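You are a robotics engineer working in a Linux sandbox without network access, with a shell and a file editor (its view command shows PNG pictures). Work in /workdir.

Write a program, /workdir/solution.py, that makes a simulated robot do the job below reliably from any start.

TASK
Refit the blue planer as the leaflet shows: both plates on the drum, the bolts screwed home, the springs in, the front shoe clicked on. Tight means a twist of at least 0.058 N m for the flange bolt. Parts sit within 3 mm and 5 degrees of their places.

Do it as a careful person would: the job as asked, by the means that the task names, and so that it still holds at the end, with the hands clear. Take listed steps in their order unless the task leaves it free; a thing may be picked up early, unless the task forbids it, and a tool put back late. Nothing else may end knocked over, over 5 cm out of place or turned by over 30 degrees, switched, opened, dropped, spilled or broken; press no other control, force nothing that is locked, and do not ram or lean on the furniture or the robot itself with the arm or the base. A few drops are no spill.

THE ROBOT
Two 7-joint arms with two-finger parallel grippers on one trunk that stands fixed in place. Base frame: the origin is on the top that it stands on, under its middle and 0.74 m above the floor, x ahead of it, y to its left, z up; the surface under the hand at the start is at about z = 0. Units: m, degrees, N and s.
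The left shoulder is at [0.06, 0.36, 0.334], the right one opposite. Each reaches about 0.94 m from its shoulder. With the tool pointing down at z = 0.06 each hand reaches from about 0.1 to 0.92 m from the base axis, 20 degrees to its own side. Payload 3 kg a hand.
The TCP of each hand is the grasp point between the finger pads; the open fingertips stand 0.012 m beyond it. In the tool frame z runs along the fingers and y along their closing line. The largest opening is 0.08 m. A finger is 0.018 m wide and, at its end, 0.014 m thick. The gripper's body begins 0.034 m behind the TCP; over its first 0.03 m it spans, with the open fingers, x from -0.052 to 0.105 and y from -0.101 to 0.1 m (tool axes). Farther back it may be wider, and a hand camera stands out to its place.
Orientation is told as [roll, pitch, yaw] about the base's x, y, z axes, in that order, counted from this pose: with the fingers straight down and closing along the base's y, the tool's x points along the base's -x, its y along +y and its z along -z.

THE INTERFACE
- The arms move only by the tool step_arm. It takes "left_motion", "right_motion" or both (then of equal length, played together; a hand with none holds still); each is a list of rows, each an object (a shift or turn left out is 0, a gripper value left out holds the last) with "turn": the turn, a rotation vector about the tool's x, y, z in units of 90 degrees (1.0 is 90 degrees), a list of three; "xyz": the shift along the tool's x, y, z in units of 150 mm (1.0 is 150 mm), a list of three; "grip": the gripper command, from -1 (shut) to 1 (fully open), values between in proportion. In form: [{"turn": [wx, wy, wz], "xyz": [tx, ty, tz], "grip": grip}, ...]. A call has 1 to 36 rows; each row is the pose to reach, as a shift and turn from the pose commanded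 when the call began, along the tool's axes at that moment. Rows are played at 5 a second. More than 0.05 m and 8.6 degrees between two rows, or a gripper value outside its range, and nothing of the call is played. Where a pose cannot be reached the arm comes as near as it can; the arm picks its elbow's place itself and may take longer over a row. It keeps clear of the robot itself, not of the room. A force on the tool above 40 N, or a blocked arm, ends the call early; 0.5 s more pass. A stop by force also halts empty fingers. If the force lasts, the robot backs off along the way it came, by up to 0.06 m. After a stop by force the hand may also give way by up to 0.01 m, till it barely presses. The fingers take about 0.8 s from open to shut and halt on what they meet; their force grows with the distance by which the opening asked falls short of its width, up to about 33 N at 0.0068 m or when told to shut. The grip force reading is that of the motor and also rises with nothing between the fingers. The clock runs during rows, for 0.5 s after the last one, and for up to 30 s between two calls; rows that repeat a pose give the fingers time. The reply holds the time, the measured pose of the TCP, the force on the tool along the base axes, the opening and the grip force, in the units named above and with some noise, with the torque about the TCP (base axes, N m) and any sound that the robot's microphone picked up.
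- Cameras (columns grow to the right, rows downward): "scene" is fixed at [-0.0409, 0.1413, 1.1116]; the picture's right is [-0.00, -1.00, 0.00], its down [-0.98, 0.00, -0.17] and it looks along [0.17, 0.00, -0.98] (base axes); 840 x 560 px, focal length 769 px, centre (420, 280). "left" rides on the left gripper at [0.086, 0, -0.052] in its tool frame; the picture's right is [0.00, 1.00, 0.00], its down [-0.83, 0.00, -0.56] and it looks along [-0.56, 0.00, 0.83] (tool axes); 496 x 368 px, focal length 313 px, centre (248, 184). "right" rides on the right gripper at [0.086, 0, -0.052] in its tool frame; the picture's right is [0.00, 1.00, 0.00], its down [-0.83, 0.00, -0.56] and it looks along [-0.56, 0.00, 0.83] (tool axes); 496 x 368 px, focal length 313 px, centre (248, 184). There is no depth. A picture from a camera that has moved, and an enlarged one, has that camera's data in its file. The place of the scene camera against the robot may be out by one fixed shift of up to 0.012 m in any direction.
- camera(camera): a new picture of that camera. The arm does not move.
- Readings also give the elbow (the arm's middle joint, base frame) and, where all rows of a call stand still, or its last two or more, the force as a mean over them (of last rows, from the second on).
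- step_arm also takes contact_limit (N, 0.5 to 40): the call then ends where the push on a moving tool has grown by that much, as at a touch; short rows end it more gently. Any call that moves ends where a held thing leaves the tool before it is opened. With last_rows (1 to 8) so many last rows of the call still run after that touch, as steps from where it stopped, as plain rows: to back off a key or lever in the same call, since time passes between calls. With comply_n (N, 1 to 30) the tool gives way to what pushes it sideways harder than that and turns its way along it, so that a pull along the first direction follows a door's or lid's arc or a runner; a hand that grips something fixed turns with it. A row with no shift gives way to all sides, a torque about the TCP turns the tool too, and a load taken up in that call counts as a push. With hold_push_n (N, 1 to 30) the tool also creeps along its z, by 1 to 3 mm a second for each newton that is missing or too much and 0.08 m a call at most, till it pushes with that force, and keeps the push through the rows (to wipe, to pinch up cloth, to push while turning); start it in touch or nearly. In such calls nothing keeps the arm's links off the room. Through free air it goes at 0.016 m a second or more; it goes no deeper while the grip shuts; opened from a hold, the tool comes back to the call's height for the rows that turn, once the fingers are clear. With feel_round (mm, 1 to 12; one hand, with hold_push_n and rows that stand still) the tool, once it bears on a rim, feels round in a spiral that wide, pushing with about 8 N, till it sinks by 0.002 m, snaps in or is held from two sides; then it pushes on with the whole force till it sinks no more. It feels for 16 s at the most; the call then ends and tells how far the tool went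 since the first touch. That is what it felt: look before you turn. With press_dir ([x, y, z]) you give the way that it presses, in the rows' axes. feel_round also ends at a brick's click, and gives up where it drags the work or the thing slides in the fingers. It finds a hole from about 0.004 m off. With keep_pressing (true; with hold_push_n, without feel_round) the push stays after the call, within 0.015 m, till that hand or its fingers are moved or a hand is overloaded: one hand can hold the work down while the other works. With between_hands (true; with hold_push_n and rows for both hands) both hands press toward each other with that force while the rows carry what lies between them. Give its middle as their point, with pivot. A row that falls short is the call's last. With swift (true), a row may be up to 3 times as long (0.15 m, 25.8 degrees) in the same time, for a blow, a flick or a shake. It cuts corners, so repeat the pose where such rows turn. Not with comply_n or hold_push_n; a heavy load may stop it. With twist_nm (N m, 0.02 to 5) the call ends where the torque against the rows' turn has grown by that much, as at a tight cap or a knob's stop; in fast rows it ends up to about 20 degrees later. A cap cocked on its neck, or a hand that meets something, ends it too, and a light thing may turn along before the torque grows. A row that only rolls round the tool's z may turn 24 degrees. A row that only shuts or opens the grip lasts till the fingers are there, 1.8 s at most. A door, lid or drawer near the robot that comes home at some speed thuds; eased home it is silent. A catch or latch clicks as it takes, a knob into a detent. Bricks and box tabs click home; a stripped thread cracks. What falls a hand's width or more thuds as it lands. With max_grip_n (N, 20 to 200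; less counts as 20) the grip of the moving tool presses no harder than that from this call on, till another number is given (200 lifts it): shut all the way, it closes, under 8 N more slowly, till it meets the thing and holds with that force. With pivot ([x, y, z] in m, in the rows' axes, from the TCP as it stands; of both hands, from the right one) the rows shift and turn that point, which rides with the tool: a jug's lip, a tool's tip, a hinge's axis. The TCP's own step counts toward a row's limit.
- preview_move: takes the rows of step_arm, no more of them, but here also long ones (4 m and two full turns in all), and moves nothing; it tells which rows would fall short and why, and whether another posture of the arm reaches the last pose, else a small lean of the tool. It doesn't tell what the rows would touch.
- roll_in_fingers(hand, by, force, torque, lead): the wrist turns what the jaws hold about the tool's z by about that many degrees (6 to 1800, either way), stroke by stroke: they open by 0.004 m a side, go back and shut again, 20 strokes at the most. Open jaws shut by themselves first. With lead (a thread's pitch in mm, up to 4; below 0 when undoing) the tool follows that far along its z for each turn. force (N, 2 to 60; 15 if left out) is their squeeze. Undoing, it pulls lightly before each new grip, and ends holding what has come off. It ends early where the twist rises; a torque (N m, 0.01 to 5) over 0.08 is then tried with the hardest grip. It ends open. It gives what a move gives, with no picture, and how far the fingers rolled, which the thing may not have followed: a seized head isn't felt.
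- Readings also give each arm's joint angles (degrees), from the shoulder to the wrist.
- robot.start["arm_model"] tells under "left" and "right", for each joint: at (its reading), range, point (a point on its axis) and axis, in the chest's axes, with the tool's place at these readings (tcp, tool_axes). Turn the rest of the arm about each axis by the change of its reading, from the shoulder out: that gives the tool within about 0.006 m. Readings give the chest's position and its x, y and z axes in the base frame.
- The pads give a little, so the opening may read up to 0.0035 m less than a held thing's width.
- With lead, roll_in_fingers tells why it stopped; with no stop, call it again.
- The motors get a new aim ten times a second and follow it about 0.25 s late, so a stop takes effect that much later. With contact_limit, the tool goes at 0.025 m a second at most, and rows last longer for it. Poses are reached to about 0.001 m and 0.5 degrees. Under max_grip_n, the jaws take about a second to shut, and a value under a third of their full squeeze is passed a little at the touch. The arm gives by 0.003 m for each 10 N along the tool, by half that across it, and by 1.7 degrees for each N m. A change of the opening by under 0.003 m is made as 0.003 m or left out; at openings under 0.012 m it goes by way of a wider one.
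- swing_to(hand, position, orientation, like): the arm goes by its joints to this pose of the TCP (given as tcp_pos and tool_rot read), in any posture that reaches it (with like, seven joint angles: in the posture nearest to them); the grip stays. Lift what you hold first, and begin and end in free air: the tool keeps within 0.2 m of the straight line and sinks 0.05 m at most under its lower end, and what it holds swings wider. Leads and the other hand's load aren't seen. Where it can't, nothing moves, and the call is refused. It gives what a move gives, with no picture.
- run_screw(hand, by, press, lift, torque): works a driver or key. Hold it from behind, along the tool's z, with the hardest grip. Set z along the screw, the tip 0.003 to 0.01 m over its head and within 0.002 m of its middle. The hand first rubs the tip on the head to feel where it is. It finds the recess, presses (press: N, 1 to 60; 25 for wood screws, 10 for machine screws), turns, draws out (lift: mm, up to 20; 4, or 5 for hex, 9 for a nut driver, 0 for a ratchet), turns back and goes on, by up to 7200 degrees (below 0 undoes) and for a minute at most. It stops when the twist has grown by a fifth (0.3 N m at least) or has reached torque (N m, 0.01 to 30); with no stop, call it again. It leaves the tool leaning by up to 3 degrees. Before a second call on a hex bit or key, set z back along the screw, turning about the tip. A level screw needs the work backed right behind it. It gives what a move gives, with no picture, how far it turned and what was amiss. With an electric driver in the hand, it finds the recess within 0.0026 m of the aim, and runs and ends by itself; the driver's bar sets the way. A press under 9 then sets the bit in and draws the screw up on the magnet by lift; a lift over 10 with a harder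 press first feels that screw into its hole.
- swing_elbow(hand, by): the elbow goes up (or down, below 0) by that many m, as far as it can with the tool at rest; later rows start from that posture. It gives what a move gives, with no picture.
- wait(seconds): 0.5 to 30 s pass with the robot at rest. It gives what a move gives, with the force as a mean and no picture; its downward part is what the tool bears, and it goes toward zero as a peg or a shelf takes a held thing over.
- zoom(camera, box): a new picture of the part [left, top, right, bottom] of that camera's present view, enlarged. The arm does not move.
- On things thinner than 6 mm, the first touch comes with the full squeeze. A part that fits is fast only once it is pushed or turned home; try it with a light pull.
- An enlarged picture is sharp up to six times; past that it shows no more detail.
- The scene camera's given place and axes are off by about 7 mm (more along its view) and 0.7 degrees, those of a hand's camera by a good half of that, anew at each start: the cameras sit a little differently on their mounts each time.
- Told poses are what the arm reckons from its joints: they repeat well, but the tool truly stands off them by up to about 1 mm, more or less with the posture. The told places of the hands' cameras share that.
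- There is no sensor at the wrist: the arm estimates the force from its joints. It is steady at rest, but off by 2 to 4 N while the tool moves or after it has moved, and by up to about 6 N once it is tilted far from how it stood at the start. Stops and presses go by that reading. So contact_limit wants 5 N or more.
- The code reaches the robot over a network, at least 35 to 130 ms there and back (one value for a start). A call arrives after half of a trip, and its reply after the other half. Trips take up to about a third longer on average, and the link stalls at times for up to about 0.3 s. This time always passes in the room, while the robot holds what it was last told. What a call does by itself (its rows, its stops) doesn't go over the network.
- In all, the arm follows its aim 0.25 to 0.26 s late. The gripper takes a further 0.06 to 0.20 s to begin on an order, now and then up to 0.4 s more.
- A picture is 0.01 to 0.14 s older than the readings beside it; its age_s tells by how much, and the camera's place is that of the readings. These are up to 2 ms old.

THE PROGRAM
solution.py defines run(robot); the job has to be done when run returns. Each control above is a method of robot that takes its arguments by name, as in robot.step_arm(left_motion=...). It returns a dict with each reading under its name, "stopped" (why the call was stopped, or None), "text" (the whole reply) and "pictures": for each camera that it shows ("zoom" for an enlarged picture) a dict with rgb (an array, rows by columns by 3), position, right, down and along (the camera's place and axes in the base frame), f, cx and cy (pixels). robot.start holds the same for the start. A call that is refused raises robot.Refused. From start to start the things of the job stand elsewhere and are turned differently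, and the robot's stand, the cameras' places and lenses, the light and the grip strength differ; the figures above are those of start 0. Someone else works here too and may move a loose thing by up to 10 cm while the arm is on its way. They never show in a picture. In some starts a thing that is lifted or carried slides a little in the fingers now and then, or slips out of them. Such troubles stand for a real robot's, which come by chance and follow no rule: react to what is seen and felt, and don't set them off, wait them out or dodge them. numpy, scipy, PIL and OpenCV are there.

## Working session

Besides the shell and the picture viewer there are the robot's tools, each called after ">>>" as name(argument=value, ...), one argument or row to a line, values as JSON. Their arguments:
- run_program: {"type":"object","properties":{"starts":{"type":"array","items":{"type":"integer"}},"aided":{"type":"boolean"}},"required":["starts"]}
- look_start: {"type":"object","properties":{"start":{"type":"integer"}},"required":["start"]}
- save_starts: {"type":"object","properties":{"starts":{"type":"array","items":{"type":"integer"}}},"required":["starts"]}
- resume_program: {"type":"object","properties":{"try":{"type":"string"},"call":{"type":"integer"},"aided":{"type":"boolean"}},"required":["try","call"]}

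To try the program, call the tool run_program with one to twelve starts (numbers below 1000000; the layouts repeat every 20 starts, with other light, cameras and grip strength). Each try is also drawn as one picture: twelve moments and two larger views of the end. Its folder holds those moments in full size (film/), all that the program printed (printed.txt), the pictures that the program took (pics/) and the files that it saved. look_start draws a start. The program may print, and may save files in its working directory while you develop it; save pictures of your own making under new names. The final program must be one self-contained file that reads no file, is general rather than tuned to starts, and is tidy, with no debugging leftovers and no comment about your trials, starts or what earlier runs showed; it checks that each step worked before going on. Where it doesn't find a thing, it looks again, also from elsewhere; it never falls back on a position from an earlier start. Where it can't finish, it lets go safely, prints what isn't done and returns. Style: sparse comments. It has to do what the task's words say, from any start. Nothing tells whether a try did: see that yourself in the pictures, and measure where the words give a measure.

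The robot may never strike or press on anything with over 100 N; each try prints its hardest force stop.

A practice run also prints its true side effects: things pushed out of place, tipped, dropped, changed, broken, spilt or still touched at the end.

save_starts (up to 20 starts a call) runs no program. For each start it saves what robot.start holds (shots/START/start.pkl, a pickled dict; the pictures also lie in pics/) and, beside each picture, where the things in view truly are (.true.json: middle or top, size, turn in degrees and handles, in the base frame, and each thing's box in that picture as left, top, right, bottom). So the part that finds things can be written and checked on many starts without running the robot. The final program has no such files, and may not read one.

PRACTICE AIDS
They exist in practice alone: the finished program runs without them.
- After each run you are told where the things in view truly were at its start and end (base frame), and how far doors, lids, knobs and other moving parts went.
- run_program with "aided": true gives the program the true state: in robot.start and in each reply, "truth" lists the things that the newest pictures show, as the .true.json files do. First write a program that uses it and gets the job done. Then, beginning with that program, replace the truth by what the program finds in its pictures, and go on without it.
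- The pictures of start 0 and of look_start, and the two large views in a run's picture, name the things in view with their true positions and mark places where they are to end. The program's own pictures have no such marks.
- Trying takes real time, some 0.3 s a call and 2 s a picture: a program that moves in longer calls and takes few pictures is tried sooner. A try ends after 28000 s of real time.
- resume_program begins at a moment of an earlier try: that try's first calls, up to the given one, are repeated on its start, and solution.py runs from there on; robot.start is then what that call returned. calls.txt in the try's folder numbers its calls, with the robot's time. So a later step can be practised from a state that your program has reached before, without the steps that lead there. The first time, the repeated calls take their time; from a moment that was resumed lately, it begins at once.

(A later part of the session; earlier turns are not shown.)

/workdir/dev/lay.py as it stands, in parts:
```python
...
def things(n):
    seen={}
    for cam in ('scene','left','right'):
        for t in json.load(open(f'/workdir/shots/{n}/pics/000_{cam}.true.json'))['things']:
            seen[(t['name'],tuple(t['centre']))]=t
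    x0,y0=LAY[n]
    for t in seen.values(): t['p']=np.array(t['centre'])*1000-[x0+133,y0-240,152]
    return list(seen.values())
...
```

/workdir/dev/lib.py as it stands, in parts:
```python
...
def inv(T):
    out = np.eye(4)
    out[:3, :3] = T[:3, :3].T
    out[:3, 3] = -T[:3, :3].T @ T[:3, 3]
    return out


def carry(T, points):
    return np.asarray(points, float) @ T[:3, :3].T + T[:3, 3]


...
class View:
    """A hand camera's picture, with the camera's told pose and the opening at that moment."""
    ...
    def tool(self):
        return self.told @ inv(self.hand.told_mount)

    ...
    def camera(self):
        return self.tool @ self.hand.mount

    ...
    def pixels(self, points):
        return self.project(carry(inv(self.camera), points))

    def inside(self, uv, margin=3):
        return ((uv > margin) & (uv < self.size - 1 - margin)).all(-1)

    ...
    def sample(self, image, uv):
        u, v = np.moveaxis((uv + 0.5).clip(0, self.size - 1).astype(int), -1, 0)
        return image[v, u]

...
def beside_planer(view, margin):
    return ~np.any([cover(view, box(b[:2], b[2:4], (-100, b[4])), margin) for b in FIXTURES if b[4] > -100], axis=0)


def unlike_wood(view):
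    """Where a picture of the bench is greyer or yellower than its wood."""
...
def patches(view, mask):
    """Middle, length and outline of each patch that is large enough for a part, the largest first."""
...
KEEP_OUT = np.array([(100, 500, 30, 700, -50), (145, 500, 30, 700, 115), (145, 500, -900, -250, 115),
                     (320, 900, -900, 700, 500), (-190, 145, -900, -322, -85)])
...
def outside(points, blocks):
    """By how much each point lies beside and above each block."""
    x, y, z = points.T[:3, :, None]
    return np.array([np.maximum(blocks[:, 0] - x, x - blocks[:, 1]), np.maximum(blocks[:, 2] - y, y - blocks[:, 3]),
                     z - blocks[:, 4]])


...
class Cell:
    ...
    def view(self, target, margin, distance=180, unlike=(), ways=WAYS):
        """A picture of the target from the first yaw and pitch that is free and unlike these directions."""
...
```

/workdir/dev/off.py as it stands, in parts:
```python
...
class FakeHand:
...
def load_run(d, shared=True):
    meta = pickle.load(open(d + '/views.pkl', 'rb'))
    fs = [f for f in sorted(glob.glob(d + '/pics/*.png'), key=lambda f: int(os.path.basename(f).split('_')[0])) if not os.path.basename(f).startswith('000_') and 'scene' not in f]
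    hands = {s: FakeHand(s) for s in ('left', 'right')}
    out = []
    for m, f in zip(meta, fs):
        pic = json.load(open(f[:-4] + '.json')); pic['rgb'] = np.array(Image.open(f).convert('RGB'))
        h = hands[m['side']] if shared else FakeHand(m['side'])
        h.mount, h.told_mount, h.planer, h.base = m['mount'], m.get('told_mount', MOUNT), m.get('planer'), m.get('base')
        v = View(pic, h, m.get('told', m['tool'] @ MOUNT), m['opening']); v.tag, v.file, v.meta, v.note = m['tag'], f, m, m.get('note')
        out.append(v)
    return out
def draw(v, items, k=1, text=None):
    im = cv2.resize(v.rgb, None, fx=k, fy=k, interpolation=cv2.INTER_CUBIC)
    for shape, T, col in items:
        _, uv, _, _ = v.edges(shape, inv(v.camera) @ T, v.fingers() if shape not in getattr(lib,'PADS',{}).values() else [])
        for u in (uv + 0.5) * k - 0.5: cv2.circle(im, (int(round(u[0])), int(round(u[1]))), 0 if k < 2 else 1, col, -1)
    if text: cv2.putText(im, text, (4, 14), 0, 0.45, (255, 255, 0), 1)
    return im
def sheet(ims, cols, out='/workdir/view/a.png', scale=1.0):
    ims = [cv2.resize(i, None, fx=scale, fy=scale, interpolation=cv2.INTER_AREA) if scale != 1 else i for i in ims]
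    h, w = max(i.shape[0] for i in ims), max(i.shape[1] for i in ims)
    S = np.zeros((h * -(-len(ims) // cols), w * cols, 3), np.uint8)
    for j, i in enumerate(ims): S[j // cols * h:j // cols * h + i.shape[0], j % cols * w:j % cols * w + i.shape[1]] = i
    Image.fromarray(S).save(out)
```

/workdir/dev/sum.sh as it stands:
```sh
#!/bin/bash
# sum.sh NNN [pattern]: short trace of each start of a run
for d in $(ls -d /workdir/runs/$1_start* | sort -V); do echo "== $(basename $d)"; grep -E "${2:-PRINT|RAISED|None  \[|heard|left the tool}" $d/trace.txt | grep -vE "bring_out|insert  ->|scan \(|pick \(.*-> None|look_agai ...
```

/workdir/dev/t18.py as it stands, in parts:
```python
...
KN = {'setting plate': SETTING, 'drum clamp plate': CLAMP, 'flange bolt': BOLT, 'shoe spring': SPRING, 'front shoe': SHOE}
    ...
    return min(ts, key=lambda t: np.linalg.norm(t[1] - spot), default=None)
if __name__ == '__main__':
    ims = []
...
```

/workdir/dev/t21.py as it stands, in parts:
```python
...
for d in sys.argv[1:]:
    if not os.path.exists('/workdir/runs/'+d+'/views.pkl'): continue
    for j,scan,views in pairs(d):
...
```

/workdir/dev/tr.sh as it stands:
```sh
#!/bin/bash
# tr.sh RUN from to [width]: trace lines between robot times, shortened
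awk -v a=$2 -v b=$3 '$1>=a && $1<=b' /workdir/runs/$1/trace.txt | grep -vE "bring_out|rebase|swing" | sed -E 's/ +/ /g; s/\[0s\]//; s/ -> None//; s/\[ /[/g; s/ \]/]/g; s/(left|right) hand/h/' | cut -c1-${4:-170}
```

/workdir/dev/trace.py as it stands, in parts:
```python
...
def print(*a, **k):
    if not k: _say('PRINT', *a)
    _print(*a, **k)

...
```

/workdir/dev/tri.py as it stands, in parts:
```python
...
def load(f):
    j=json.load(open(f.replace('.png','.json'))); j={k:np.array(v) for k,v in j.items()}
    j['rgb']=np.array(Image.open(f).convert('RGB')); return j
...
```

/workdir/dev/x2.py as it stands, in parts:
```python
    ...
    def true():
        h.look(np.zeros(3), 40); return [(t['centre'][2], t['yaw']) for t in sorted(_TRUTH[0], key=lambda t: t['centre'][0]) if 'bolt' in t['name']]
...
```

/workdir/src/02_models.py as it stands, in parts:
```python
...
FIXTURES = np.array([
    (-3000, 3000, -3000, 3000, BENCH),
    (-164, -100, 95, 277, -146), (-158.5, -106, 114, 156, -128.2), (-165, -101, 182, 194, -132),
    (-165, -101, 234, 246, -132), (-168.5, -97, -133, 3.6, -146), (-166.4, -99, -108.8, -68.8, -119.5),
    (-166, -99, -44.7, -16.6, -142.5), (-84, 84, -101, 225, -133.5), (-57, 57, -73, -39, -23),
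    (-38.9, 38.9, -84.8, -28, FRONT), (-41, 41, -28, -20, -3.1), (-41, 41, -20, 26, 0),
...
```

```bash
cd /workdir && dev/sum.sh 053 "lay|move_out|drag|rock|PRINT|RAISED|left the tool" 150 | awk '/== /{c=0} {c++; if (c<=45) print}'
```

```text
== 053_start0
  180 lay  -> None  [16s] 
  221 move_out  -> [  20. -250. -152.]  [3s] 
  543 PRINT Setback: the right arm fell short.
  946 examine  RAISED NoWay there is no way to look there []
  946 examine  RAISED NoWay there is no way to look there []
  946 examine  RAISED NoWay there is no way to look there []
  946 examine  RAISED NoWay there is no way to look there []
 1232 lay  -> None  [25s] 
 1268 move_out  -> [  20. -250. -152.]  [4s] 
 1289 lay  -> None  [1s] 
 1289 move_out  -> None  [0s] 
 1289 drag  -> None  [18s] 
 1289 PRINT Setback: there is no way to grip the bolt.
 1418 lay  -> None  [1s] 
 1418 move_out  -> None  [2s] 
 1418 drag  -> None  [1s] 
 1418 PRINT Setback: there is no way to grip the bolt.
 1753 examine  RAISED NoWay there is no way to look there []
 1753 examine  RAISED NoWay there is no way to look there []
 1904 lay  -> None  [24s] 
 1948 move_out  -> [  20. -250. -152.]  [6s] 
 1970 lay  -> None  [1s] 
 1970 move_out  -> None  [0s] 
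 1970 drag  -> None  [19s] 
 1970 PRINT Setback: there is no way to grip the bolt.
 2478 lay  -> [  20. -250. -152.]  [13s] 
 2532 lay  -> [  20. -250. -152.]  [1s] 
 2585 lay  -> [  20. -250. -152.]  [1s] 
 2636 lay  -> [  20. -250. -152.]  [1s] 
 2689 lay  -> [  20. -250. -152.]  [1s] 
 2744 lay  -> [  20. -250. -152.]  [1s] 
 2802 lay  -> [  20. -250. -152.]  [1s] 
 2857 lay  -> [  20. -250. -152.]  [1s] 
 2909 lay  -> [  20. -250. -152.]  [1s] 
 2961 lay  -> [  20. -250. -152.]  [1s] 
 3012 lay  -> [  20. -250. -152.]  [1s] 
 3068 lay  -> [  20. -250. -152.]  [1s] 
 3082 PRINT Setback: the bolt cannot be got at.
 3102 PRINT Not done: bolt, spring, spring, front shoe.
== 053_start4
  452 PRINT The spring is not on its seat.
== 053_start8
  476 lay  -> None  [0s] 
  476 rock  -> None  [0s] 
  502 pick (grip front shoe@[-125.2 -152.6 -138. ] yaw 9 tilt 42 err [-1.9  7.6  0.2] tilt 42 tool [-121.4 -149.8 -101.8   58.3   21.9 -164.3] w 20 o 
  502 move_out  RAISED Trouble the front shoe was not gripped []
  502 PRINT Setback: the front shoe was not gripped.
  527 lay  -> None  [0s] 
  527 rock  -> None  [0s] 
  566 pick (grip front shoe@[-123.4 -159.4 -137.9] yaw 9 tilt 42 err [-1.   7.7  0.2] tilt 42 tool [-128.8 -153.  -100.1   -2.4   29.9    8.8] w 15 o 
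  566 move_out  RAISED Trouble the front shoe was not gripped []
  566 PRINT Setback: the front shoe was not gripped.
  585 lay  -> None  [0s] 
  585 rock  -> None  [0s] 
  652 move_out  -> [ -50.  450. -152.]  [7s] 
  667 lay  -> None  [0s] 
  667 move_out  -> None  [0s] 
  710 drag  -> [ -61.8  445.9 -122.4]  [48s] 
  726 lay  -> None  [0s] 
  726 move_out  -> None  [0s] 
  769 drag  -> [ -74.7  444.2 -122.4]  [44s] 
  792 lay  -> None  [0s] 
  792 move_out  -> None  [0s] 
  833 drag  -> [ -89.2  442.8 -122.7]  [53s] 
  855 lay  -> None  [0s] 
  855 move_out  -> None  [0s] 
  898 drag  -> [ -98.5  437.5 -122.5]  [82s] 
  914 lay  -> None  [0s] 
  940 pick (grip front shoe@[-100.5  437.  -122.3] yaw -142 tilt 90 err [2.7 2.1 0.7] tilt 90 tool [ -77.9  470.4 -133.7  -16.6   48.1   35.5] w 8 o 1
  940 move_out  RAISED Trouble the fingers met something on their way to the front shoe []
  940 PRINT Setback: the fingers met something on their way to the front shoe.
 1215 lay  -> None  [0s] 
 1258 move_out  -> [ -50.  450. -152.]  [4s] 
 1272 lay  -> None  [0s] 
 1272 move_out  -> None  [0s] 
 1314 drag  -> [ -61.7  449.8 -122.3]  [38s] 
 1330 lay  -> None  [0s] 
 1330 move_out  -> None  [0s] 
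 1373 drag  -> [ -76.3  449.8 -122.6]  [52s] 
 1394 lay  -> None  [0s] 
 1394 move_out  -> None  [0s] 
 1437 drag  -> [ -90.7  449.9 -122.9]  [65s] 
 1452 lay  -> None  [0s] 
 1452 move_out  -> None  [0s] 
 1495 drag  -> [-101.   450.8 -122.5]  [78s] 
 1512 lay  -> None  [0s] 
== 053_start11
  445 insert  RAISED Trouble the left arm was stopped: stopped in row 3 (left hand): the held thing left the tool; the commanded pose is now the measu
  445 PRINT Setback: the left arm was stopped: stopped in row 3 (left hand): the held thing left the tool; the commanded pose is now the measured one.
  463 lay  -> None  [0s] 
  488 rock  -> [ -63.  -260.3 -135.5]  [1s] 
== 053_start12
  537 lay  -> None  [4s] 
  537 move_out  -> None  [2s] 
  570 look_again (spring@[-105.2  -54.8 -137.5] yaw 118 tilt 0 err [ 0.6 -0.7  0.4] tilt 0) RAISED Trouble the spring is no longer where it was [0.0]
  570 drag  RAISED Trouble the spring is no longer where it was [0.0]
  570 PRINT Setback: the spring is no longer where it was.
  622 lay  -> None  [4s] 
  622 move_out  -> None  [2s] 
  660 look_again (spring@[-105.2  -54.8 -137.5] yaw 119 tilt 0 err [ 0.6 -0.7  0.4] tilt 0) RAISED Trouble the spring is no longer where it was [0.0]
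  660 drag  RAISED Trouble the spring is no longer where it was [0.0]
  660 PRINT Setback: the spring is no longer where it was.
  715 lay  -> None  [4s] 
  715 move_out  -> None  [2s] 
  750 look_again (spring@[-105.3  -54.9 -137.5] yaw 120 tilt 0 err [ 0.4 -0.7  0.4] tilt 0) RAISED Trouble the spring is no longer where it was [0.0]
  750 drag  RAISED Trouble the spring is no longer where it was [0.0]
  750 PRINT Setback: the spring is no longer where it was.
  803 lay  -> None  [3s] 
  803 move_out  -> None  [1s] 
  833 look_again (spring@[-105.5  -54.8 -137.5] yaw 119 tilt 0 err [ 0.3 -0.7  0.4] tilt 0) RAISED Trouble the spring is no longer where it was [0.0]
  833 drag  RAISED Trouble the spring is no longer where it was [0.0]
  833 PRINT Setback: the spring is no longer where it was.
  882 lay  -> None  [2s] 
  882 move_out  -> None  [1s] 
  882 drag  -> None  [19s] 
  882 PRINT Setback: there is no way to grip the spring.
  976 lay  -> None  [3s] 
  976 move_out  -> None  [2s] 
  976 drag  -> None  [29s] 
  976 PRINT Setback: there is no way to grip the spring.
 1074 lay  -> None  [3s] 
 1074 move_out  -> None  [2s] 
 1074 drag  -> None  [22s] 
 1074 PRINT Setback: there is no way to grip the spring.
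 1106 PRINT Not done: spring, front shoe.
== 053_start13
== 053_start17
  179 lay  -> [  20. -250. -152.]  [5s] 
  834 PRINT The spring is not on its seat.
  953 lay  -> None  [0s] 
  976 move_out  -> None  [5s] 
  997 drag  -> [ -87.2 -188.9 -135.5]  [5s] 
 1021 lay  -> None  [0s] 
 1021 move_out  -> None  [3s] 
 1048 drag  -> [ -94.5 -190.4 -135.5]  [3s] 
== 053_start18
  433 lay  -> None  [2s] 
  433 move_out  -> None  [1s] 
  460 drag  -> [-172.6  -62.3 -137.5]  [8s] 
  592 lay  -> [ -50. -180. -152.]  [86s] 
  664 lay  -> [ -50. -180. -152.]  [1s] 
  688 look_again (spring@[ -48.9 -182.8 -143.5] yaw 2 tilt 0 err [74.  20.3  0.3] tilt 0) RAISED Trouble the spring is no longer where it was [0.0]
  688 pick (grip spring@[ -48.9 -182.8 -143.5] yaw 2 tilt 0 err [74.  20.3  0.3] tilt 0 tool [ -48.9 -182.8 -130.     0.    -0.    19.8] w 14 o 21.0) 
  688 PRINT Setback: the spring is no longer where it was.
  777 lay  -> None  [0s] 
  777 rock  -> None  [0s] 
  827 move_out  -> [-120.  450. -152.]  [8s] 
  841 lay  -> None  [0s] 
  841 move_out  -> None  [0s] 
  884 drag  -> [-134.9  447.2 -123.1]  [69s] 
  900 lay  -> None  [0s] 
  900 move_out  -> None  [0s] 
  944 drag  -> [-148.7  448.1 -123.3]  [98s] 
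  960 lay  -> None  [0s] 
  960 move_out  -> None  [0s] 
 1004 drag  -> [-162.2  448.8 -123.6]  [99s] 
 1020 lay  -> None  [0s] 
 1020 move_out  -> None  [0s] 
 1063 drag  -> [-176.8  448.9 -123.6]  [108s] 
 1078 lay  -> None  [0s] 
 1103 look_again (front shoe@[-178.7  449.1 -124.2] yaw -175 tilt 90 err [-0.9  0.6 -0.9] tilt 90) RAISED Trouble the front shoe is no longer where it
 1103 pick (grip front shoe@[-178.7  449.1 -124.2] yaw -175 tilt 90 err [-0.9  0.6 -0.9] tilt 90 tool [-178.1  461.7  -88.8   -1.3   30.     4.9] w 8 
 1103 move_out  RAISED Trouble the front shoe is no longer where it was [0.89]
 1103 PRINT Setback: the front shoe is no longer where it was.
 1379 lay  -> None  [0s] 
 1422 move_out  -> [-120.  450. -152.]  [8s] 
 1436 lay  -> None  [0s] 
 1436 move_out  -> None  [0s] 
 1479 drag  -> [-132.4  450.4 -123. ]  [74s] 
 1495 lay  -> None  [0s] 
 1495 move_out  -> None  [0s] 
 1538 drag  -> [-145.5  450.6 -122.9]  [89s] 
 1554 lay  -> None  [0s] 
 1554 move_out  -> None  [0s] 
 1599 drag  -> [-159.7  451.1 -123.5]  [113s] 
 1615 lay  -> None  [0s] 
 1615 move_out  -> None  [0s] 
 1658 drag  -> [-173.3  451.4 -123.5]  [117s] 
 1673 lay  -> None  [0s] 
 1715 move_out  -> [-120.  450. -152.]  [9s] 
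```

```bash
cd /workdir && dev/tr.sh 053_start0 150 700 190 | grep -v "^ *[0-9]* scan" | head -70
```

```text
 152 preview 3 [-131.79 240.09 -119.43] h would fall short: row 2, 3 (row 2: the arm would meet the robot's body; short by 0.042 m and 0.0 degrees; no clear posture reaches the last pose fro
 153 preview 3 [-131.79 240.09 -119.43] h would fall short: row 2, 3 (row 2: the arm would meet the robot's body; short by 0.039 m and 0.0 degrees; no clear posture reaches the last pose fro
 160 preview 4 [-132.36 240.09 -120.41] h would fall short: row 3, 4 (row 3: the arm would meet the robot's body; short by 0.055 m and 0.0 degrees; no clear posture reaches the last pose fro
 160 preview 4 [-132.36 240.09 -120.41] h would fall short: row 3, 4 (row 3: the arm would meet the robot's body; short by 0.056 m and 0.0 degrees; no clear posture reaches the last pose fro
 160 preview 4 [-131.79 240.09 -119.43] h would fall short: row 3, 4 (row 3: the arm would meet the robot's body; short by 0.047 m and 0.0 degrees; no clear posture reaches the last pose fro
 160 preview 4 [-131.79 240.09 -119.43] h would fall short: row 3, 4 (row 3: the arm would meet the robot's body; short by 0.048 m and 0.0 degrees; no clear posture reaches the last pose fro
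 180 lay [16s] 
 199 look_again (setting plate@[-132.8 239.8 -130.4] yaw -0 tilt 0 err [-0. -0.2 0.6] tilt 0) [1.41, 1.39]  
 205 pick (grip setting plate@[-132.8 239.8 -130.4] yaw -0 tilt 0 err [-0. 0.8 -31.4] tilt 1 tool [-131.8 240.1 -116.4 0. 20. -0.] w 24 o 31.1)  
 221 set_down  
 221 move_out -> [20. -250. -152.] [3s] 
 242 examine [0.38, 0.56, 0.37] [33s] 
 293 examine [0.25, 0.23, 0.28] [29s] 
 358 examine -> spring@[-113.6 -31.1 -137.5] yaw 119 tilt 0 err [0.1 -0.2 0.5] tilt 0 [2.16] [3s] 
 447 examine -> front shoe@[-137.4 -160. -138.5] yaw 6 tilt 42 err [-0.7 -0.1 -0.5] tilt 42 [0.25, 1.37, 1.37] [14s] 
 476 examine -> spring@[-130.4 -61.7 -135.3] yaw -1 tilt 14 err [-0.7 -0.8 2.8] tilt 0 [1.49, 1.16, 1.58] [18s] 
 543 PRINT Setback: the right arm fell short.
 546 recover ()  
 568 examine -> clamp plate@[-133. 188. -129.9] yaw -0 tilt 0 err [-0.2 -0.1 0.2] tilt 0 [0.71, 1.37, 0.65] [7s] 
 584 examine -> bolt@[-186. 174. -144.7] yaw -39 tilt 102 err [-0.3 -0.1 0.3] tilt 102 [0.43, 1.25, 1.25] [14s] 
 605 examine -> bolt@[-115.9 144.9 -129.6] yaw 60 tilt 0 err [-0.2 -0.2 0.4] tilt 0 [0.62, 1.55] [14s] 
 631 examine -> bolt@[-130.7 121.2 -129.9] yaw 0 tilt 0 err [0.1 0.1 0.1] tilt 0 [0.54, 1.54] [15s] 
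 674 examine -> spring@[-113.6 -31.1 -137.5] yaw 118 tilt 0 err [0.1 -0.2 0.5] tilt 0 [2.21] [5s] 
 689 preview 3 [-387.7 160.82 93.31] h would fall short: row 2, 3 (row 2: the arm would meet the other arm; short by 0.059 m and 32.0 degrees; another posture of the arm reaches the last pos
```

```bash
cd /workdir && dev/tr.sh 053_start0 1150 1430 190 | grep -v "^ *[0-9]* scan" | head -40; echo ...;  dev/tr.sh 053_start0 2400 2640 190 | grep -v "^ *[0-9]* scan" | head -40
```

```text
 1151 stop: row 7 (h): touche now lies on the ro at [-27.26 -0.25 24.94] F [-1.9 0.3 0.8] o 8.8
 1152 stop: row 3 (h): touche now lies on the ro at [-27.26 -0.25 24.94] F [-2. 0.4 1.1] o 8.8
 1158 insert [1s] 
 1162 inspect -> bolt@[-27. 0.1 8.6] yaw 29 tilt 0 err [-0.1 0. 0.7] tilt 0 [1.49] [2s] 
 1170 look_again (bolt@[-130.8 120.9 -129.9] yaw -0 tilt 0 err [0. -0.2 0.3] tilt 0) [1.38, 1.49] [1s] 
 1176 pick (grip bolt@[-130.8 120.9 -129.9] yaw -0 tilt 0 err [0. -0.2 -31.7] tilt 0 tool [-130.7 121.2 -113.8 -0. 0. 0.] w 10 o 17.0) [1s] 
 1181 in_hand -> [0.1 -0.1 7. -0.2 0.3 3.9]  slid [0.1 -0.1 -0.3 -0.2 0.3 3.9]
 1184 stop: row 7 (h): touche now lies on the ro at [27.31 0.01 25.06] F [-1.9 -1. 1.9] o 8.8
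 1185 stop: row 3 (h): touche now lies on the ro at [27.31 0.01 25.06] F [-0.6 -1.5 1.7] o 8.8
 1191 insert [1s] 
 1197 inspect -> bolt@[27.1 0.2 8.4] yaw 34 tilt 0 err [-0.2 -0.1 0.5] tilt 0 [1.43] [2s] 
 1214 preview 4 [-186.66 173.48 -135.74] h would fall short: row 3, 4 (row 3: the arm would meet the robot's body; short by 0.163 m and 0.0 degrees; another posture of the arm reaches the la
 1231 preview 3 [-186.66 173.48 -135.74] h would fall short: row 2, 3 (row 2: the arm would meet the robot's body; short by 0.174 m and 0.0 degrees; another posture of the arm reaches the la
 1232 preview 3 [-186.66 173.48 -135.74] h would fall short: row 2, 3 (row 2: the arm would meet the robot's body; short by 0.163 m and 0.0 degrees; another posture of the arm reaches the la
 1232 lay [25s] 
 1248 look_again (bolt@[-186. 174.1 -144.7] yaw -39 tilt 102 err [-0.2 -0.2 0.5] tilt 102) [1.22, 1.23] [1s] 
 1254 pick (grip bolt@[-186. 174.1 -144.7] yaw -39 tilt 102 err [-3.2 -0.2 -32.5] tilt 102 tool [-184.6 173.2 -136.6 -3.1 19.8 17.8] w 14 o 21.2) [1s] 
 1264 stop: row 9 (h): touche now lies on the ro at [21.19 -249.47 -136.79] F [-2. 1.9 2.8] o 12.1
 1268 set_down  
 1268 move_out -> [20. -250. -152.] [4s] 
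 1289 examine -> bolt@[21.1 -248.7 -144.7] yaw 6 tilt 102 err [-0.2 -0. 0.4] tilt 102 [0.34, 1.53, 1.53] [16s] 
 1289 lay [1s] 
 1289 move_out  
 1289 drag [18s] 
 1289 PRINT Setback: there is no way to grip the bolt.
 1322 recover ()  
 1391 examine -> spring@[-114.8 -32.6 -137.5] yaw 60 tilt 0 err [-1.5 0.3 0.4] tilt 0 [2.17] [3s] 
 1418 lay [1s] 
 1418 move_out [2s] 
 1418 drag [1s] 
 1418 PRINT Setback: there is no way to grip the bolt.
...
 2405 examine -> bolt@[22.1 -252.3 -144.6] yaw 22 tilt 109 err [-1. 0.8 -0.9] tilt 109 [0.46, 1.45, 1.44] [17s] 
 2458 look_again (bolt@[21.4 -253.7 -144.6] yaw 22 tilt 109 err [-1.7 -0.7 -0.9] tilt 109) [1.54, 1.48]  
 2464 pick (grip bolt@[21.4 -253.7 -144.6] yaw 22 tilt 109 err [-1.7 -1.7 -32.9] tilt 108 tool [21.8 -254.9 -137.7 3.4 3. -97.7] w 14 o 21.0) [1s] 
 2478 set_down  
 2478 lay -> [20. -250. -152.] [13s] 
 2492 examine -> bolt@[20.1 -251.3 -144.5] yaw 172 tilt 109 err [-1.1 0.8 -0.8] tilt 109 [0.35, 1.45, 1.45] [18s] 
 2515 look_again (bolt@[17.5 -254.2 -144.5] yaw 172 tilt 109 err [-3.7 -2.2 -0.8] tilt 109) [1.46, 1.45] [1s] 
 2521 pick (grip bolt@[17.5 -254.2 -144.5] yaw 172 tilt 109 err [-3.7 -2.2 -32.8] tilt 107 tool [21.3 -249.8 -135.8 -27. -13.1 -126.1] w 14 o 18.0) [1s] 
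 2532 set_down  
 2532 lay -> [20. -250. -152.] [1s] 
 2546 examine -> bolt@[21.3 -249.1 -146.] yaw 130 tilt 68 err [-1.9 1. -0.3] tilt 68 [0.41, 1.32, 1.31] [18s] 
 2569 look_again (bolt@[20.6 -250.9 -146.] yaw 130 tilt 68 err [-2.6 -0.8 -0.3] tilt 68) [1.42, 1.34] [1s] 
 2575 pick (grip bolt@[20.6 -250.9 -146.] yaw 130 tilt 68 err [-2.6 -0.8 -32.3] tilt 68 tool [21.1 -246. -137.7 -6.2 -6.6 -86.2] w 14 o 21.0) [1s] 
 2585 set_down  
 2585 lay -> [20. -250. -152.] [1s] 
 2598 examine -> bolt@[20.4 -248.6 -146.] yaw 156 tilt 68 err [-1.7 0.4 -0.3] tilt 68 [0.33, 1.4, 1.4] [18s] 
 2620 look_again (bolt@[20. -250. -146.] yaw 157 tilt 68 err [-2.2 -0.9 -0.3] tilt 68) [1.59, 1.46] [1s] 
 2626 pick (grip bolt@[20. -250. -146.] yaw 157 tilt 68 err [-2.2 -1. -32.3] tilt 68 tool [18.8 -245.9 -137.7 -4.3 -7.5 -59.5] w 14 o 21.0) [1s] 
 2636 set_down  
 2636 lay -> [20. -250. -152.] [1s] 
```

```bash
cd /workdir && awk '$1>=95 && $1<=300' runs/053_start0/trace.txt | sed -E 's/ +/ /g' | cut -c1-260 | head -50; echo ...; awk '$1>=2490 && $1<=2640' runs/053_start0/trace.txt | sed -E 's/ +/ /g' | cut -c1-200 | head -50; grep -n "pick (grip setting" runs/049_start0/trace.txt runs/053_start17/trace.txt | cut -c1-250
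```

```text
 114 examine -> bolt@[-116. 144.9 -129.2] yaw 60 tilt 0 err [-0.2 -0.2 0.8] tilt 0 [0.6, 1.53] [11s] 
 136 examine -> bolt@[-130.9 120.9 -129.5] yaw 0 tilt 0 err [-0.1 -0.2 0.5] tilt 0 [0.5, 1.56] [10s] 
 136 scan ([-133. 185. -140.]) -> None [50s] 
 149 swing right [ 93. 5. -18. 109. 22. 72. 67.]
 152 preview 3 [-131.79 240.09 -119.43] right hand would fall short: row 2, 3 (row 2: the arm would meet the robot's body; short by 0.042 m and 0.0 degrees; no clear posture reaches the last pose from here; it does with the tool turned by [0.0, 15.0, 0.0] degr
 152 swing right [115. 7. -41. 109. 25. 73. 65.]
 153 preview 3 [-131.79 240.09 -119.43] right hand would fall short: row 2, 3 (row 2: the arm would meet the robot's body; short by 0.039 m and 0.0 degrees; no clear posture reaches the last pose from here; it does with the tool turned by [0.0, 15.0, 0.0] degr
 160 scan ([ 20. -250. -152.]) -> None [0s] 
 160 preview 4 [-132.36 240.09 -120.41] right hand would fall short: row 3, 4 (row 3: the arm would meet the robot's body; short by 0.055 m and 0.0 degrees; no clear posture reaches the last pose from here; it does with the tool turned by [0.0, 15.0, 0.0] degr
 160 preview 4 [-132.36 240.09 -120.41] right hand would fall short: row 3, 4 (row 3: the arm would meet the robot's body; short by 0.056 m and 0.0 degrees; no clear posture reaches the last pose from here; it does with the tool turned by [0.0, 15.0, 0.0] degr
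 160 preview 4 [-131.79 240.09 -119.43] right hand would fall short: row 3, 4 (row 3: the arm would meet the robot's body; short by 0.047 m and 0.0 degrees; no clear posture reaches the last pose from here; it does with the tool turned by [0.0, 15.0, 0.0] degr
 160 preview 4 [-131.79 240.09 -119.43] right hand would fall short: row 3, 4 (row 3: the arm would meet the robot's body; short by 0.048 m and 0.0 degrees; no clear posture reaches the last pose from here; it does with the tool turned by [0.0, 15.0, 0.0] degr
 170 scan ([ -50. 380. -152.]) -> None [0s] 
 180 scan ([ 160. -180. -152.]) -> None [0s] 
 180 lay -> None [16s] 
 199 look_again (setting plate@[-132.8 239.8 -130.4] yaw -0 tilt 0 err [-0. -0.2 0.6] tilt 0) -> None [1.41, 1.39] [0s] 
 205 pick (grip setting plate@[-132.8 239.8 -130.4] yaw -0 tilt 0 err [ -0. 0.8 -31.4] tilt 1 tool [-131.8 240.1 -116.4 0. 20. -0. ] w 24 o 31.1) -> None [0s] 
 208 swing right [ 25. -46. 0. 154. -11. 89. -33.]
 221 set_down -> None [0s] 
 221 move_out -> [ 20. -250. -152.] [3s] 
 234 swing right [ 61. -29. -23. 140. -15. 82. -194.]
 242 examine -> None [0.38, 0.56, 0.37] [33s] 
 274 swing right [-33. -56. 33. 152. 22. 96. -18.]
 286 swing right [ 56. -36. -21. 146. -17. 84. -196.]
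 293 examine -> None [0.25, 0.23, 0.28] [29s] 
 293 scan ([ 20. -250. -152.]) -> None [62s] 
...
 2492 examine -> bolt@[ 20.1 -251.3 -144.5] yaw 172 tilt 109 err [-1.1 0.8 -0.8] tilt 109 [0.35, 1.45, 1.45] [18s] 
 2492 scan ([ 20. -250. -152.]) -> None [18s] 
 2515 look_again (bolt@[ 17.5 -254.2 -144.5] yaw 172 tilt 109 err [-3.7 -2.2 -0.8] tilt 109) -> None [1.46, 1.45] [1s] 
 2521 pick (grip bolt@[ 17.5 -254.2 -144.5] yaw 172 tilt 109 err [ -3.7 -2.2 -32.8] tilt 107 tool [ 21.3 -249.8 -135.8 -27. -13.1 -126.1] w 14 o 18.0) -> None [1s] 
 2532 set_down -> None [0s] 
 2532 lay -> [ 20. -250. -152.] [1s] 
 2546 examine -> bolt@[ 21.3 -249.1 -146. ] yaw 130 tilt 68 err [-1.9 1. -0.3] tilt 68 [0.41, 1.32, 1.31] [18s] 
 2546 scan ([ 20. -250. -152.]) -> None [18s] 
 2569 look_again (bolt@[ 20.6 -250.9 -146. ] yaw 130 tilt 68 err [-2.6 -0.8 -0.3] tilt 68) -> None [1.42, 1.34] [1s] 
 2575 pick (grip bolt@[ 20.6 -250.9 -146. ] yaw 130 tilt 68 err [ -2.6 -0.8 -32.3] tilt 68 tool [ 21.1 -246. -137.7 -6.2 -6.6 -86.2] w 14 o 21.0) -> None [1s] 
 2585 set_down -> None [0s] 
 2585 lay -> [ 20. -250. -152.] [1s] 
 2598 examine -> bolt@[ 20.4 -248.6 -146. ] yaw 156 tilt 68 err [-1.7 0.4 -0.3] tilt 68 [0.33, 1.4, 1.4] [18s] 
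 2598 scan ([ 20. -250. -152.]) -> None [18s] 
 2620 look_again (bolt@[ 20. -250. -146.] yaw 157 tilt 68 err [-2.2 -0.9 -0.3] tilt 68) -> None [1.59, 1.46] [1s] 
 2626 pick (grip bolt@[ 20. -250. -146.] yaw 157 tilt 68 err [ -2.2 -1. -32.3] tilt 68 tool [ 18.8 -245.9 -137.7 -4.3 -7.5 -59.5] w 14 o 21.0) -> None [1s] 
 2636 set_down -> None [0s] 
 2636 lay -> [ 20. -250. -152.] [1s] 
runs/049_start0/trace.txt:19:  158 pick (grip setting plate@[-132.9  239.7 -130.8] yaw -0 tilt 0 err [ -0.1  -0.4 -31.8] tilt 0 tool [-131.7  240.  -121.5    0.    20.    -0.1] w 24 o 31.1) -> None  [0s] 
runs/053_start17/trace.txt:21:  163 pick (grip setting plate@[-133.7  239.  -131. ] yaw -0 tilt 0 err [  0.3  -0.6 -32.5] tilt 0 tool [-132.6  239.1 -119.8   -0.    20.     0. ] w 24 o 31.1) -> None  [0s] 
runs/053_start17/trace.txt:85:  607 pick (grip setting plate@[  19.4 -248.7 -150.4] yaw 60 tilt 0 err [  0.3   0.1 -31.9] tilt 0 tool [  19.8 -247.7 -136.7  -10.5   18.1   59.6] w 24 o 31.1) -> None  [1s] 
```

```bash
cd /workdir && cat dev/pv.py; cd dev; python3 - <<'E'
from t18 import *
vs=load_run('/workdir/runs/053_start0',shared=False)
for i,v in enumerate(vs[:40]): print(i,v.tag,v.camera[:3,3].round())
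E
```

```text
# pv.py cols scale RUN:tagpattern:index[,index] ... : montage of recorded views
from off import *
import re
ims=[]
for a in sys.argv[3:]:
    d,pat,idx=a.split(':'); vs=[v for v in load_run('/workdir/runs/'+d,shared=False) if re.search(pat,v.tag)]
    for i in (map(int,idx.split(',')) if idx else range(len(vs))): ims.append(draw(vs[i],[],1,'%s %d'%(d[4:],i)))
sheet(ims,int(sys.argv[1]),scale=float(sys.argv[2]))
0 _tr_look<seek_planer<bring_out<g [300.  29. 549.]
1 _tr_look<bring_out<g<fit_part [-59.   2. 379.]
2 _tr_look<bring_out<g<fit_part [-59.   2. 379.]
3 _tr_look<bring_out<g<fit_part [-59.   2. 379.]
4 _tr_look<view<bring_out<g [  0. -13. 179.]
5 _tr_look<view<bring_out<g [-100.  -12.  148.]
6 _tr_look<view<bring_out<g [-15. -85. 164.]
7 _tr_look<view<scan<g [-131.  186.  178.]
8 _tr_look<view<pair<examine [-135.  186.   48.]
9 _tr_look<view<pair<examine [-233.  190.   18.]
10 _tr_look<view<pair<examine [-185.  241.   40.]
11 _tr_look<view<pair<examine [-34. 239.  18.]
12 _tr_look<view<pair<examine [-184.  174.   39.]
13 _tr_look<view<pair<examine [-236.   88.   10.]
14 _tr_look<view<pair<examine [-215.  146.   22.]
15 _tr_look<view<pair<examine [-194.   12.  105.]
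16 _tr_look<view<pair<examine [-132.  121.   52.]
17 _tr_look<view<pair<examine [-230.  122.   22.]
18 _tr_look<view<scan<g [ -73. -249.  152.]
19 _tr_look<view<scan<g [-48. 382. 167.]
20 _tr_look<view<scan<g [ 160. -178.  166.]
21 _tr_look<look_again<g<pick [-193.  242.   -7.]
22 _tr_look<view<scan<g [ -72. -248.  153.]
23 _tr_look<view<pair<examine [ -25. -231.   33.]
24 _tr_look<view<pair<examine [132. -53.  45.]
25 _tr_look<view<pair<examine [ -41. -274.   33.]
26 _tr_look<view<pair<examine [117. -93.  46.]
27 _tr_look<view<scan<g [-221.  187.  178.]
28 _tr_look<view<scan<g [-41. 186. 179.]
29 _tr_look<view<scan<g [-42. 155. 178.]
30 _tr_look<view<scan<g [-132.   67.  178.]
31 _tr_look<view<pair<examine [-115.  -33.   39.]
32 _tr_look<view<pair<examine [-248.   46.   93.]
33 _tr_look<view<scan<g [-12. 247. 177.]
34 _tr_look<view<scan<g [-312.  186.  178.]
35 _tr_look<view<scan<g [-423.  142.  183.]
36 _tr_look<view<pair<scan_planer [  2. 165. 192.]
37 _tr_look<view<pair<scan_planer [-99. 167. 162.]
38 _tr_look<view<pair<scan_planer [  1. 111. 191.]
39 _tr_look<view<pair<scan_planer [-99. 111. 161.]
```

```bash
cd /workdir/dev; python3 - <<'E'
from t18 import *
vs=load_run('/workdir/runs/053_start0',shared=False)
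s=vs[22]; m=unlike_wood(s); im=draw(s,[],1); im2=im.copy(); im2[m]=(255,0,0)
print([(p[0].round(),round(p[1])) for p in patches(s,m)])
sheet([im,im2]+[draw(vs[i],[],1,str(i)) for i in (23,24,25,26)],3,scale=0.85)
E
```

```text
[(array([  25., -233., -135.]), 38), (array([  10., -275., -135.]), 20)]
```

View /workdir/view/a.png

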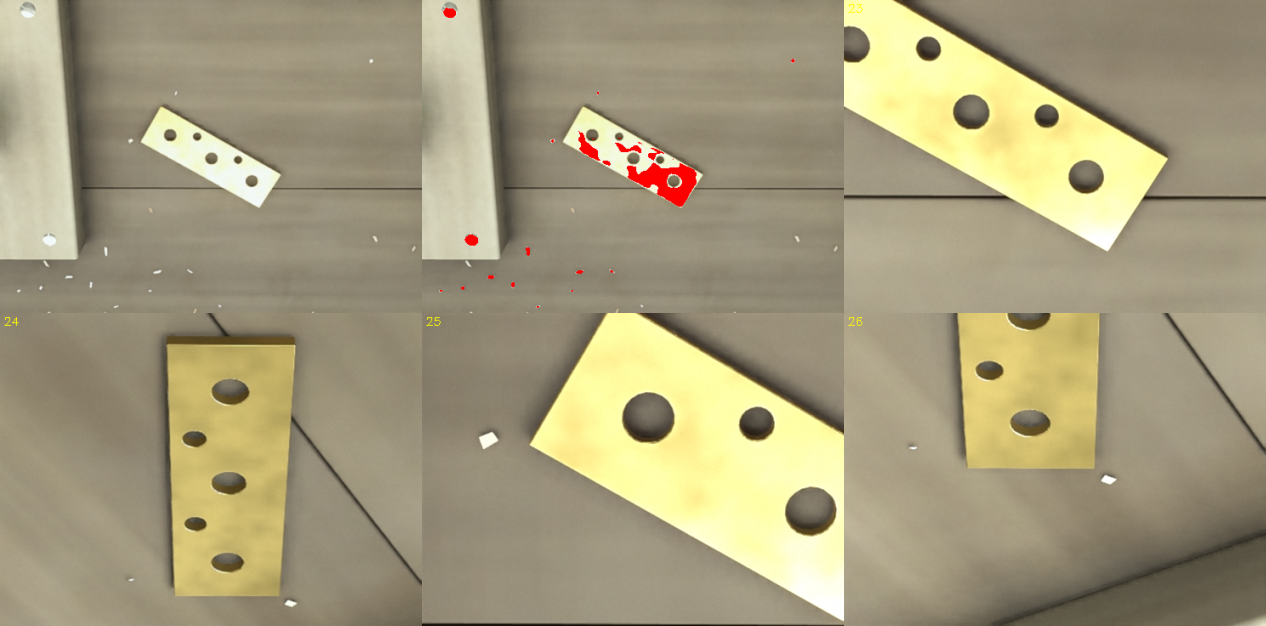

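```bash
cd /workdir/dev; cat > t22.py <<'E'
# patch finding on all recorded scan views: misses and false patches
from t18 import *
import pickle
def collect():
    out=[]
    for d in sorted(glob.glob('/workdir/runs/04[5689]_*')+glob.glob('/workdir/runs/05[3-9]_*')):
        if not os.path.exists(d+'/views.pkl'): continue
        meta=pickle.load(open(d+'/views.pkl','rb'))
        fs=[f for f in sorted(glob.glob(d+'/pics/*.png'),key=lambda f:int(os.path.basename(f).split('_')[0])) if not os.path.basename(f).startswith('000_') and 'scene' not in f]
        seen=set()
        for m,f in zip(meta,fs):
            if 'view<scan<' in m['tag'] and m.get('truth') is not None:
                key=(tuple((m['told'][:3,3]/25).round()),tuple(sorted((t['name'],*np.round(t['centre'],2)) for t in m['truth'] if t['name'] in KN)))
                if key not in seen: seen.add(key); out.append((m,f))
    return out
def view_of(m,f):
    pic=json.load(open(f[:-4]+'.json')); pic['rgb']=np.array(Image.open(f).convert('RGB'))
    h=FakeHand(m['side']); h.mount,h.told_mount,h.base=m['mount'],m['told_mount'],m['base']
    return View(pic,h,m['told'],m['opening'])
def evaluate(fn,data,verbose=True):
    miss,false,n=[],[],0
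    for m,f in data:
        v=view_of(m,f); mask=fn(v); ps=patches(v,mask)
        tj=f[:-4]+'.true.json'
        ts=[(KN[t['name']],carry(v.hand.base,np.array(t['centre'])*1000),t) for t in m['truth'] if t['name'] in KN]
        used=set()
        for k,c,t in ts:
            uv=v.pixels(c); r=k.radius*v.f/300*(1 if not k.round else .7)
            near=[i for i,p in enumerate(ps) if cv2.pointPolygonTest(p[2].astype(np.float32),tuple(map(float,uv)),True)>-(4 if k.round else 25)*v.f/300]
            used|=set(near)
            if c[2]>-100 or not v.inside(uv,r+5) or not v.sample(beside_planer(v,k.radius),uv): continue
            n+=1
            L=max([ps[i][1] for i in near],default=0)
            if L<(10 if k.round else 60): miss.append((f,k.name,c.round(),round(L),m))
        for i,p in enumerate(ps):
            if i not in used and p[1]<150 and not ((outside(p[0][None],np.vstack([FIXTURES[FIXTURES[:,4]>-100],KEEP_OUT]))[:2].max(0).min(1))<0)[0] and np.hypot(*carry(inv(v.hand.base),p[0])[:2])>75 and v.inside(p[2],1).all(): false.append((f,p[0].round(),round(p[1]),m))
    print(fn.__name__,'parts',n,'missed',len(miss),'false',len(false))
    return miss,false
if __name__=='__main__':
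    data=collect(); print(len(data)); pickle.dump(data,open('/tmp/scans.pkl','wb'))
    miss,false=evaluate(unlike_wood,data)
    for x in miss: print('miss',x[0][14:],*x[1:4])
    for x in false[:40]: print('false',x[0][14:],*x[1:3])
E
python3 t22.py
```

```text
726
unlike_wood parts 568 missed 2 false 13
miss 053_start0/pics/144_zoom.png setting plate [  20. -249. -151.] 38
miss 053_start17/pics/122_zoom.png setting plate [  20. -249. -151.] 35
false 049_start0/pics/991_zoom.png [ -70.  766. -135.] 106
false 049_start0/pics/991_zoom.png [ -98.  703. -135.] 25
false 049_start0/pics/991_zoom.png [ -98.  749. -135.] 25
false 053_start0/pics/483_zoom.png [  50.  -32. -135.] 12
false 053_start0/pics/515_zoom.png [ -60.  766. -135.] 96
false 053_start0/pics/515_zoom.png [ -90.  793. -135.] 32
false 053_start0/pics/515_zoom.png [ -99.  703. -135.] 25
false 053_start0/pics/515_zoom.png [ -99.  750. -135.] 25
false 053_start0/pics/983_zoom.png [ -98.  750. -135.] 25
false 053_start0/pics/983_zoom.png [ -98.  703. -135.] 25
false 053_start12/pics/258_zoom.png [-135.  -82. -135.] 23
false 053_start12/pics/258_zoom.png [-121.  -96. -135.] 23
false 053_start8/pics/594_zoom.png [  50.  -32. -135.] 11
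```

```bash
cd /workdir/dev; cat > t23.py <<'E'
from t22 import *
data=pickle.load(open('/tmp/scans.pkl','rb'))
def variant(b,top):
    def fn(view):
        free = beside_planer(view, 4)
        soft = np.log(cv2.GaussianBlur(view.rgb.astype(np.float32), (0, 0), 1.2) + 3)
        warmth = soft[..., 0] - soft[..., 2]
        warmth -= np.median(warmth[free]) if free.any() else 0
        level = cv2.medianBlur((100 + 1000 * warmth.clip(-0.06, 0.08)).astype(np.uint8), 51) / 1000 - 0.1
        glare = soft[...,1] > max(np.log(top+3), (np.median(soft[...,1][free]) if free.any() else 0) + b)
        return free & ((warmth < level - 0.1) | (warmth > 0.32) | glare)
    fn.__name__='b%s top%s'%(b,top)
    return fn
def green(th):
    def fn(view):
        free = beside_planer(view, 4)
        soft = np.log(cv2.GaussianBlur(view.rgb.astype(np.float32), (0, 0), 1.2) + 3)
        mask=unlike_wood(view)
        red = soft[..., 0] - soft[..., 1]
        red -= np.median(red[free]) if free.any() else 0
        return mask | free & (red<-th)
    fn.__name__='green %s'%th
    return fn
for fn in ([variant(0.3,225),variant(0.2,235)] if sys.argv[1]=='0' else [variant(0.4,200),green(0.06)]):
    miss,false=evaluate(fn,data)
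    for x in miss: print('  miss',x[0][14:],*x[1:4])
    print('  ',[tuple(x[1][:2].astype(int).tolist())+(x[2],) for x in false if x[1][1]<650][:30])
E
python3 t23.py 0 > /tmp/a.txt & python3 t23.py 1 > /tmp/b.txt; wait; cat /tmp/a.txt /tmp/b.txt
```

```text
b0.3 top225 parts 568 missed 0 false 31
   [(-136, -100, 19), (-136, -98, 26), (-121, -104, 14), (-136, -101, 19), (-138, -91, 39), (-119, -99, 25), (-133, -91, 69), (-76, -94, 13), (-132, -90, 68), (-76, -94, 11), (50, -32, 12), (-133, -91, 70), (-77, -90, 17), (-133, -91, 69), (-77, -92, 13), (50, -32, 11)]
b0.2 top235 parts 568 missed 0 false 26
   [(-137, -98, 12), (-130, -91, 63), (-129, -86, 44), (-126, -92, 60), (-135, -78, 22), (50, -32, 12), (-133, -91, 70), (-77, -90, 18), (-121, -89, 27), (-136, -79, 25), (-126, -87, 71), (-122, -91, 24), (-137, -78, 24), (50, -32, 11)]
b0.4 top200 parts 568 missed 0 false 37
   [(-140, -92, 38), (-122, -103, 15), (-139, -91, 39), (-120, -103, 14), (-138, -97, 27), (-122, -104, 14), (-138, -100, 22), (-128, -91, 57), (-128, -91, 58), (-136, -101, 19), (-130, -91, 40), (-138, -91, 40), (-120, -98, 25), (-126, -92, 58), (-126, -92, 59), (-135, -81, 21), (-136, -100, 20), (50, -32, 12), (-138, -93, 34), (-139, -92, 38), (-120, -103, 16), (-135, -82, 23), (-121, -96, 23), (-130, -90, 47), (-138, -91, 40), (-119, -94, 32), (-137, -101, 20), (50, -32, 11)]
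green 0.06 parts 568 missed 0 false 22
   [(-137, -98, 26), (-130, -91, 34), (-138, -91, 40), (-121, -104, 16), (-134, -98, 28), (-137, -91, 41), (-119, -98, 27), (-130, -91, 46), (-137, -83, 27), (-122, -96, 24), (50, -32, 12), (-132, -90, 68), (-77, -94, 11), (-130, -91, 45), (50, -32, 11), (-500, 66, 14)]
```

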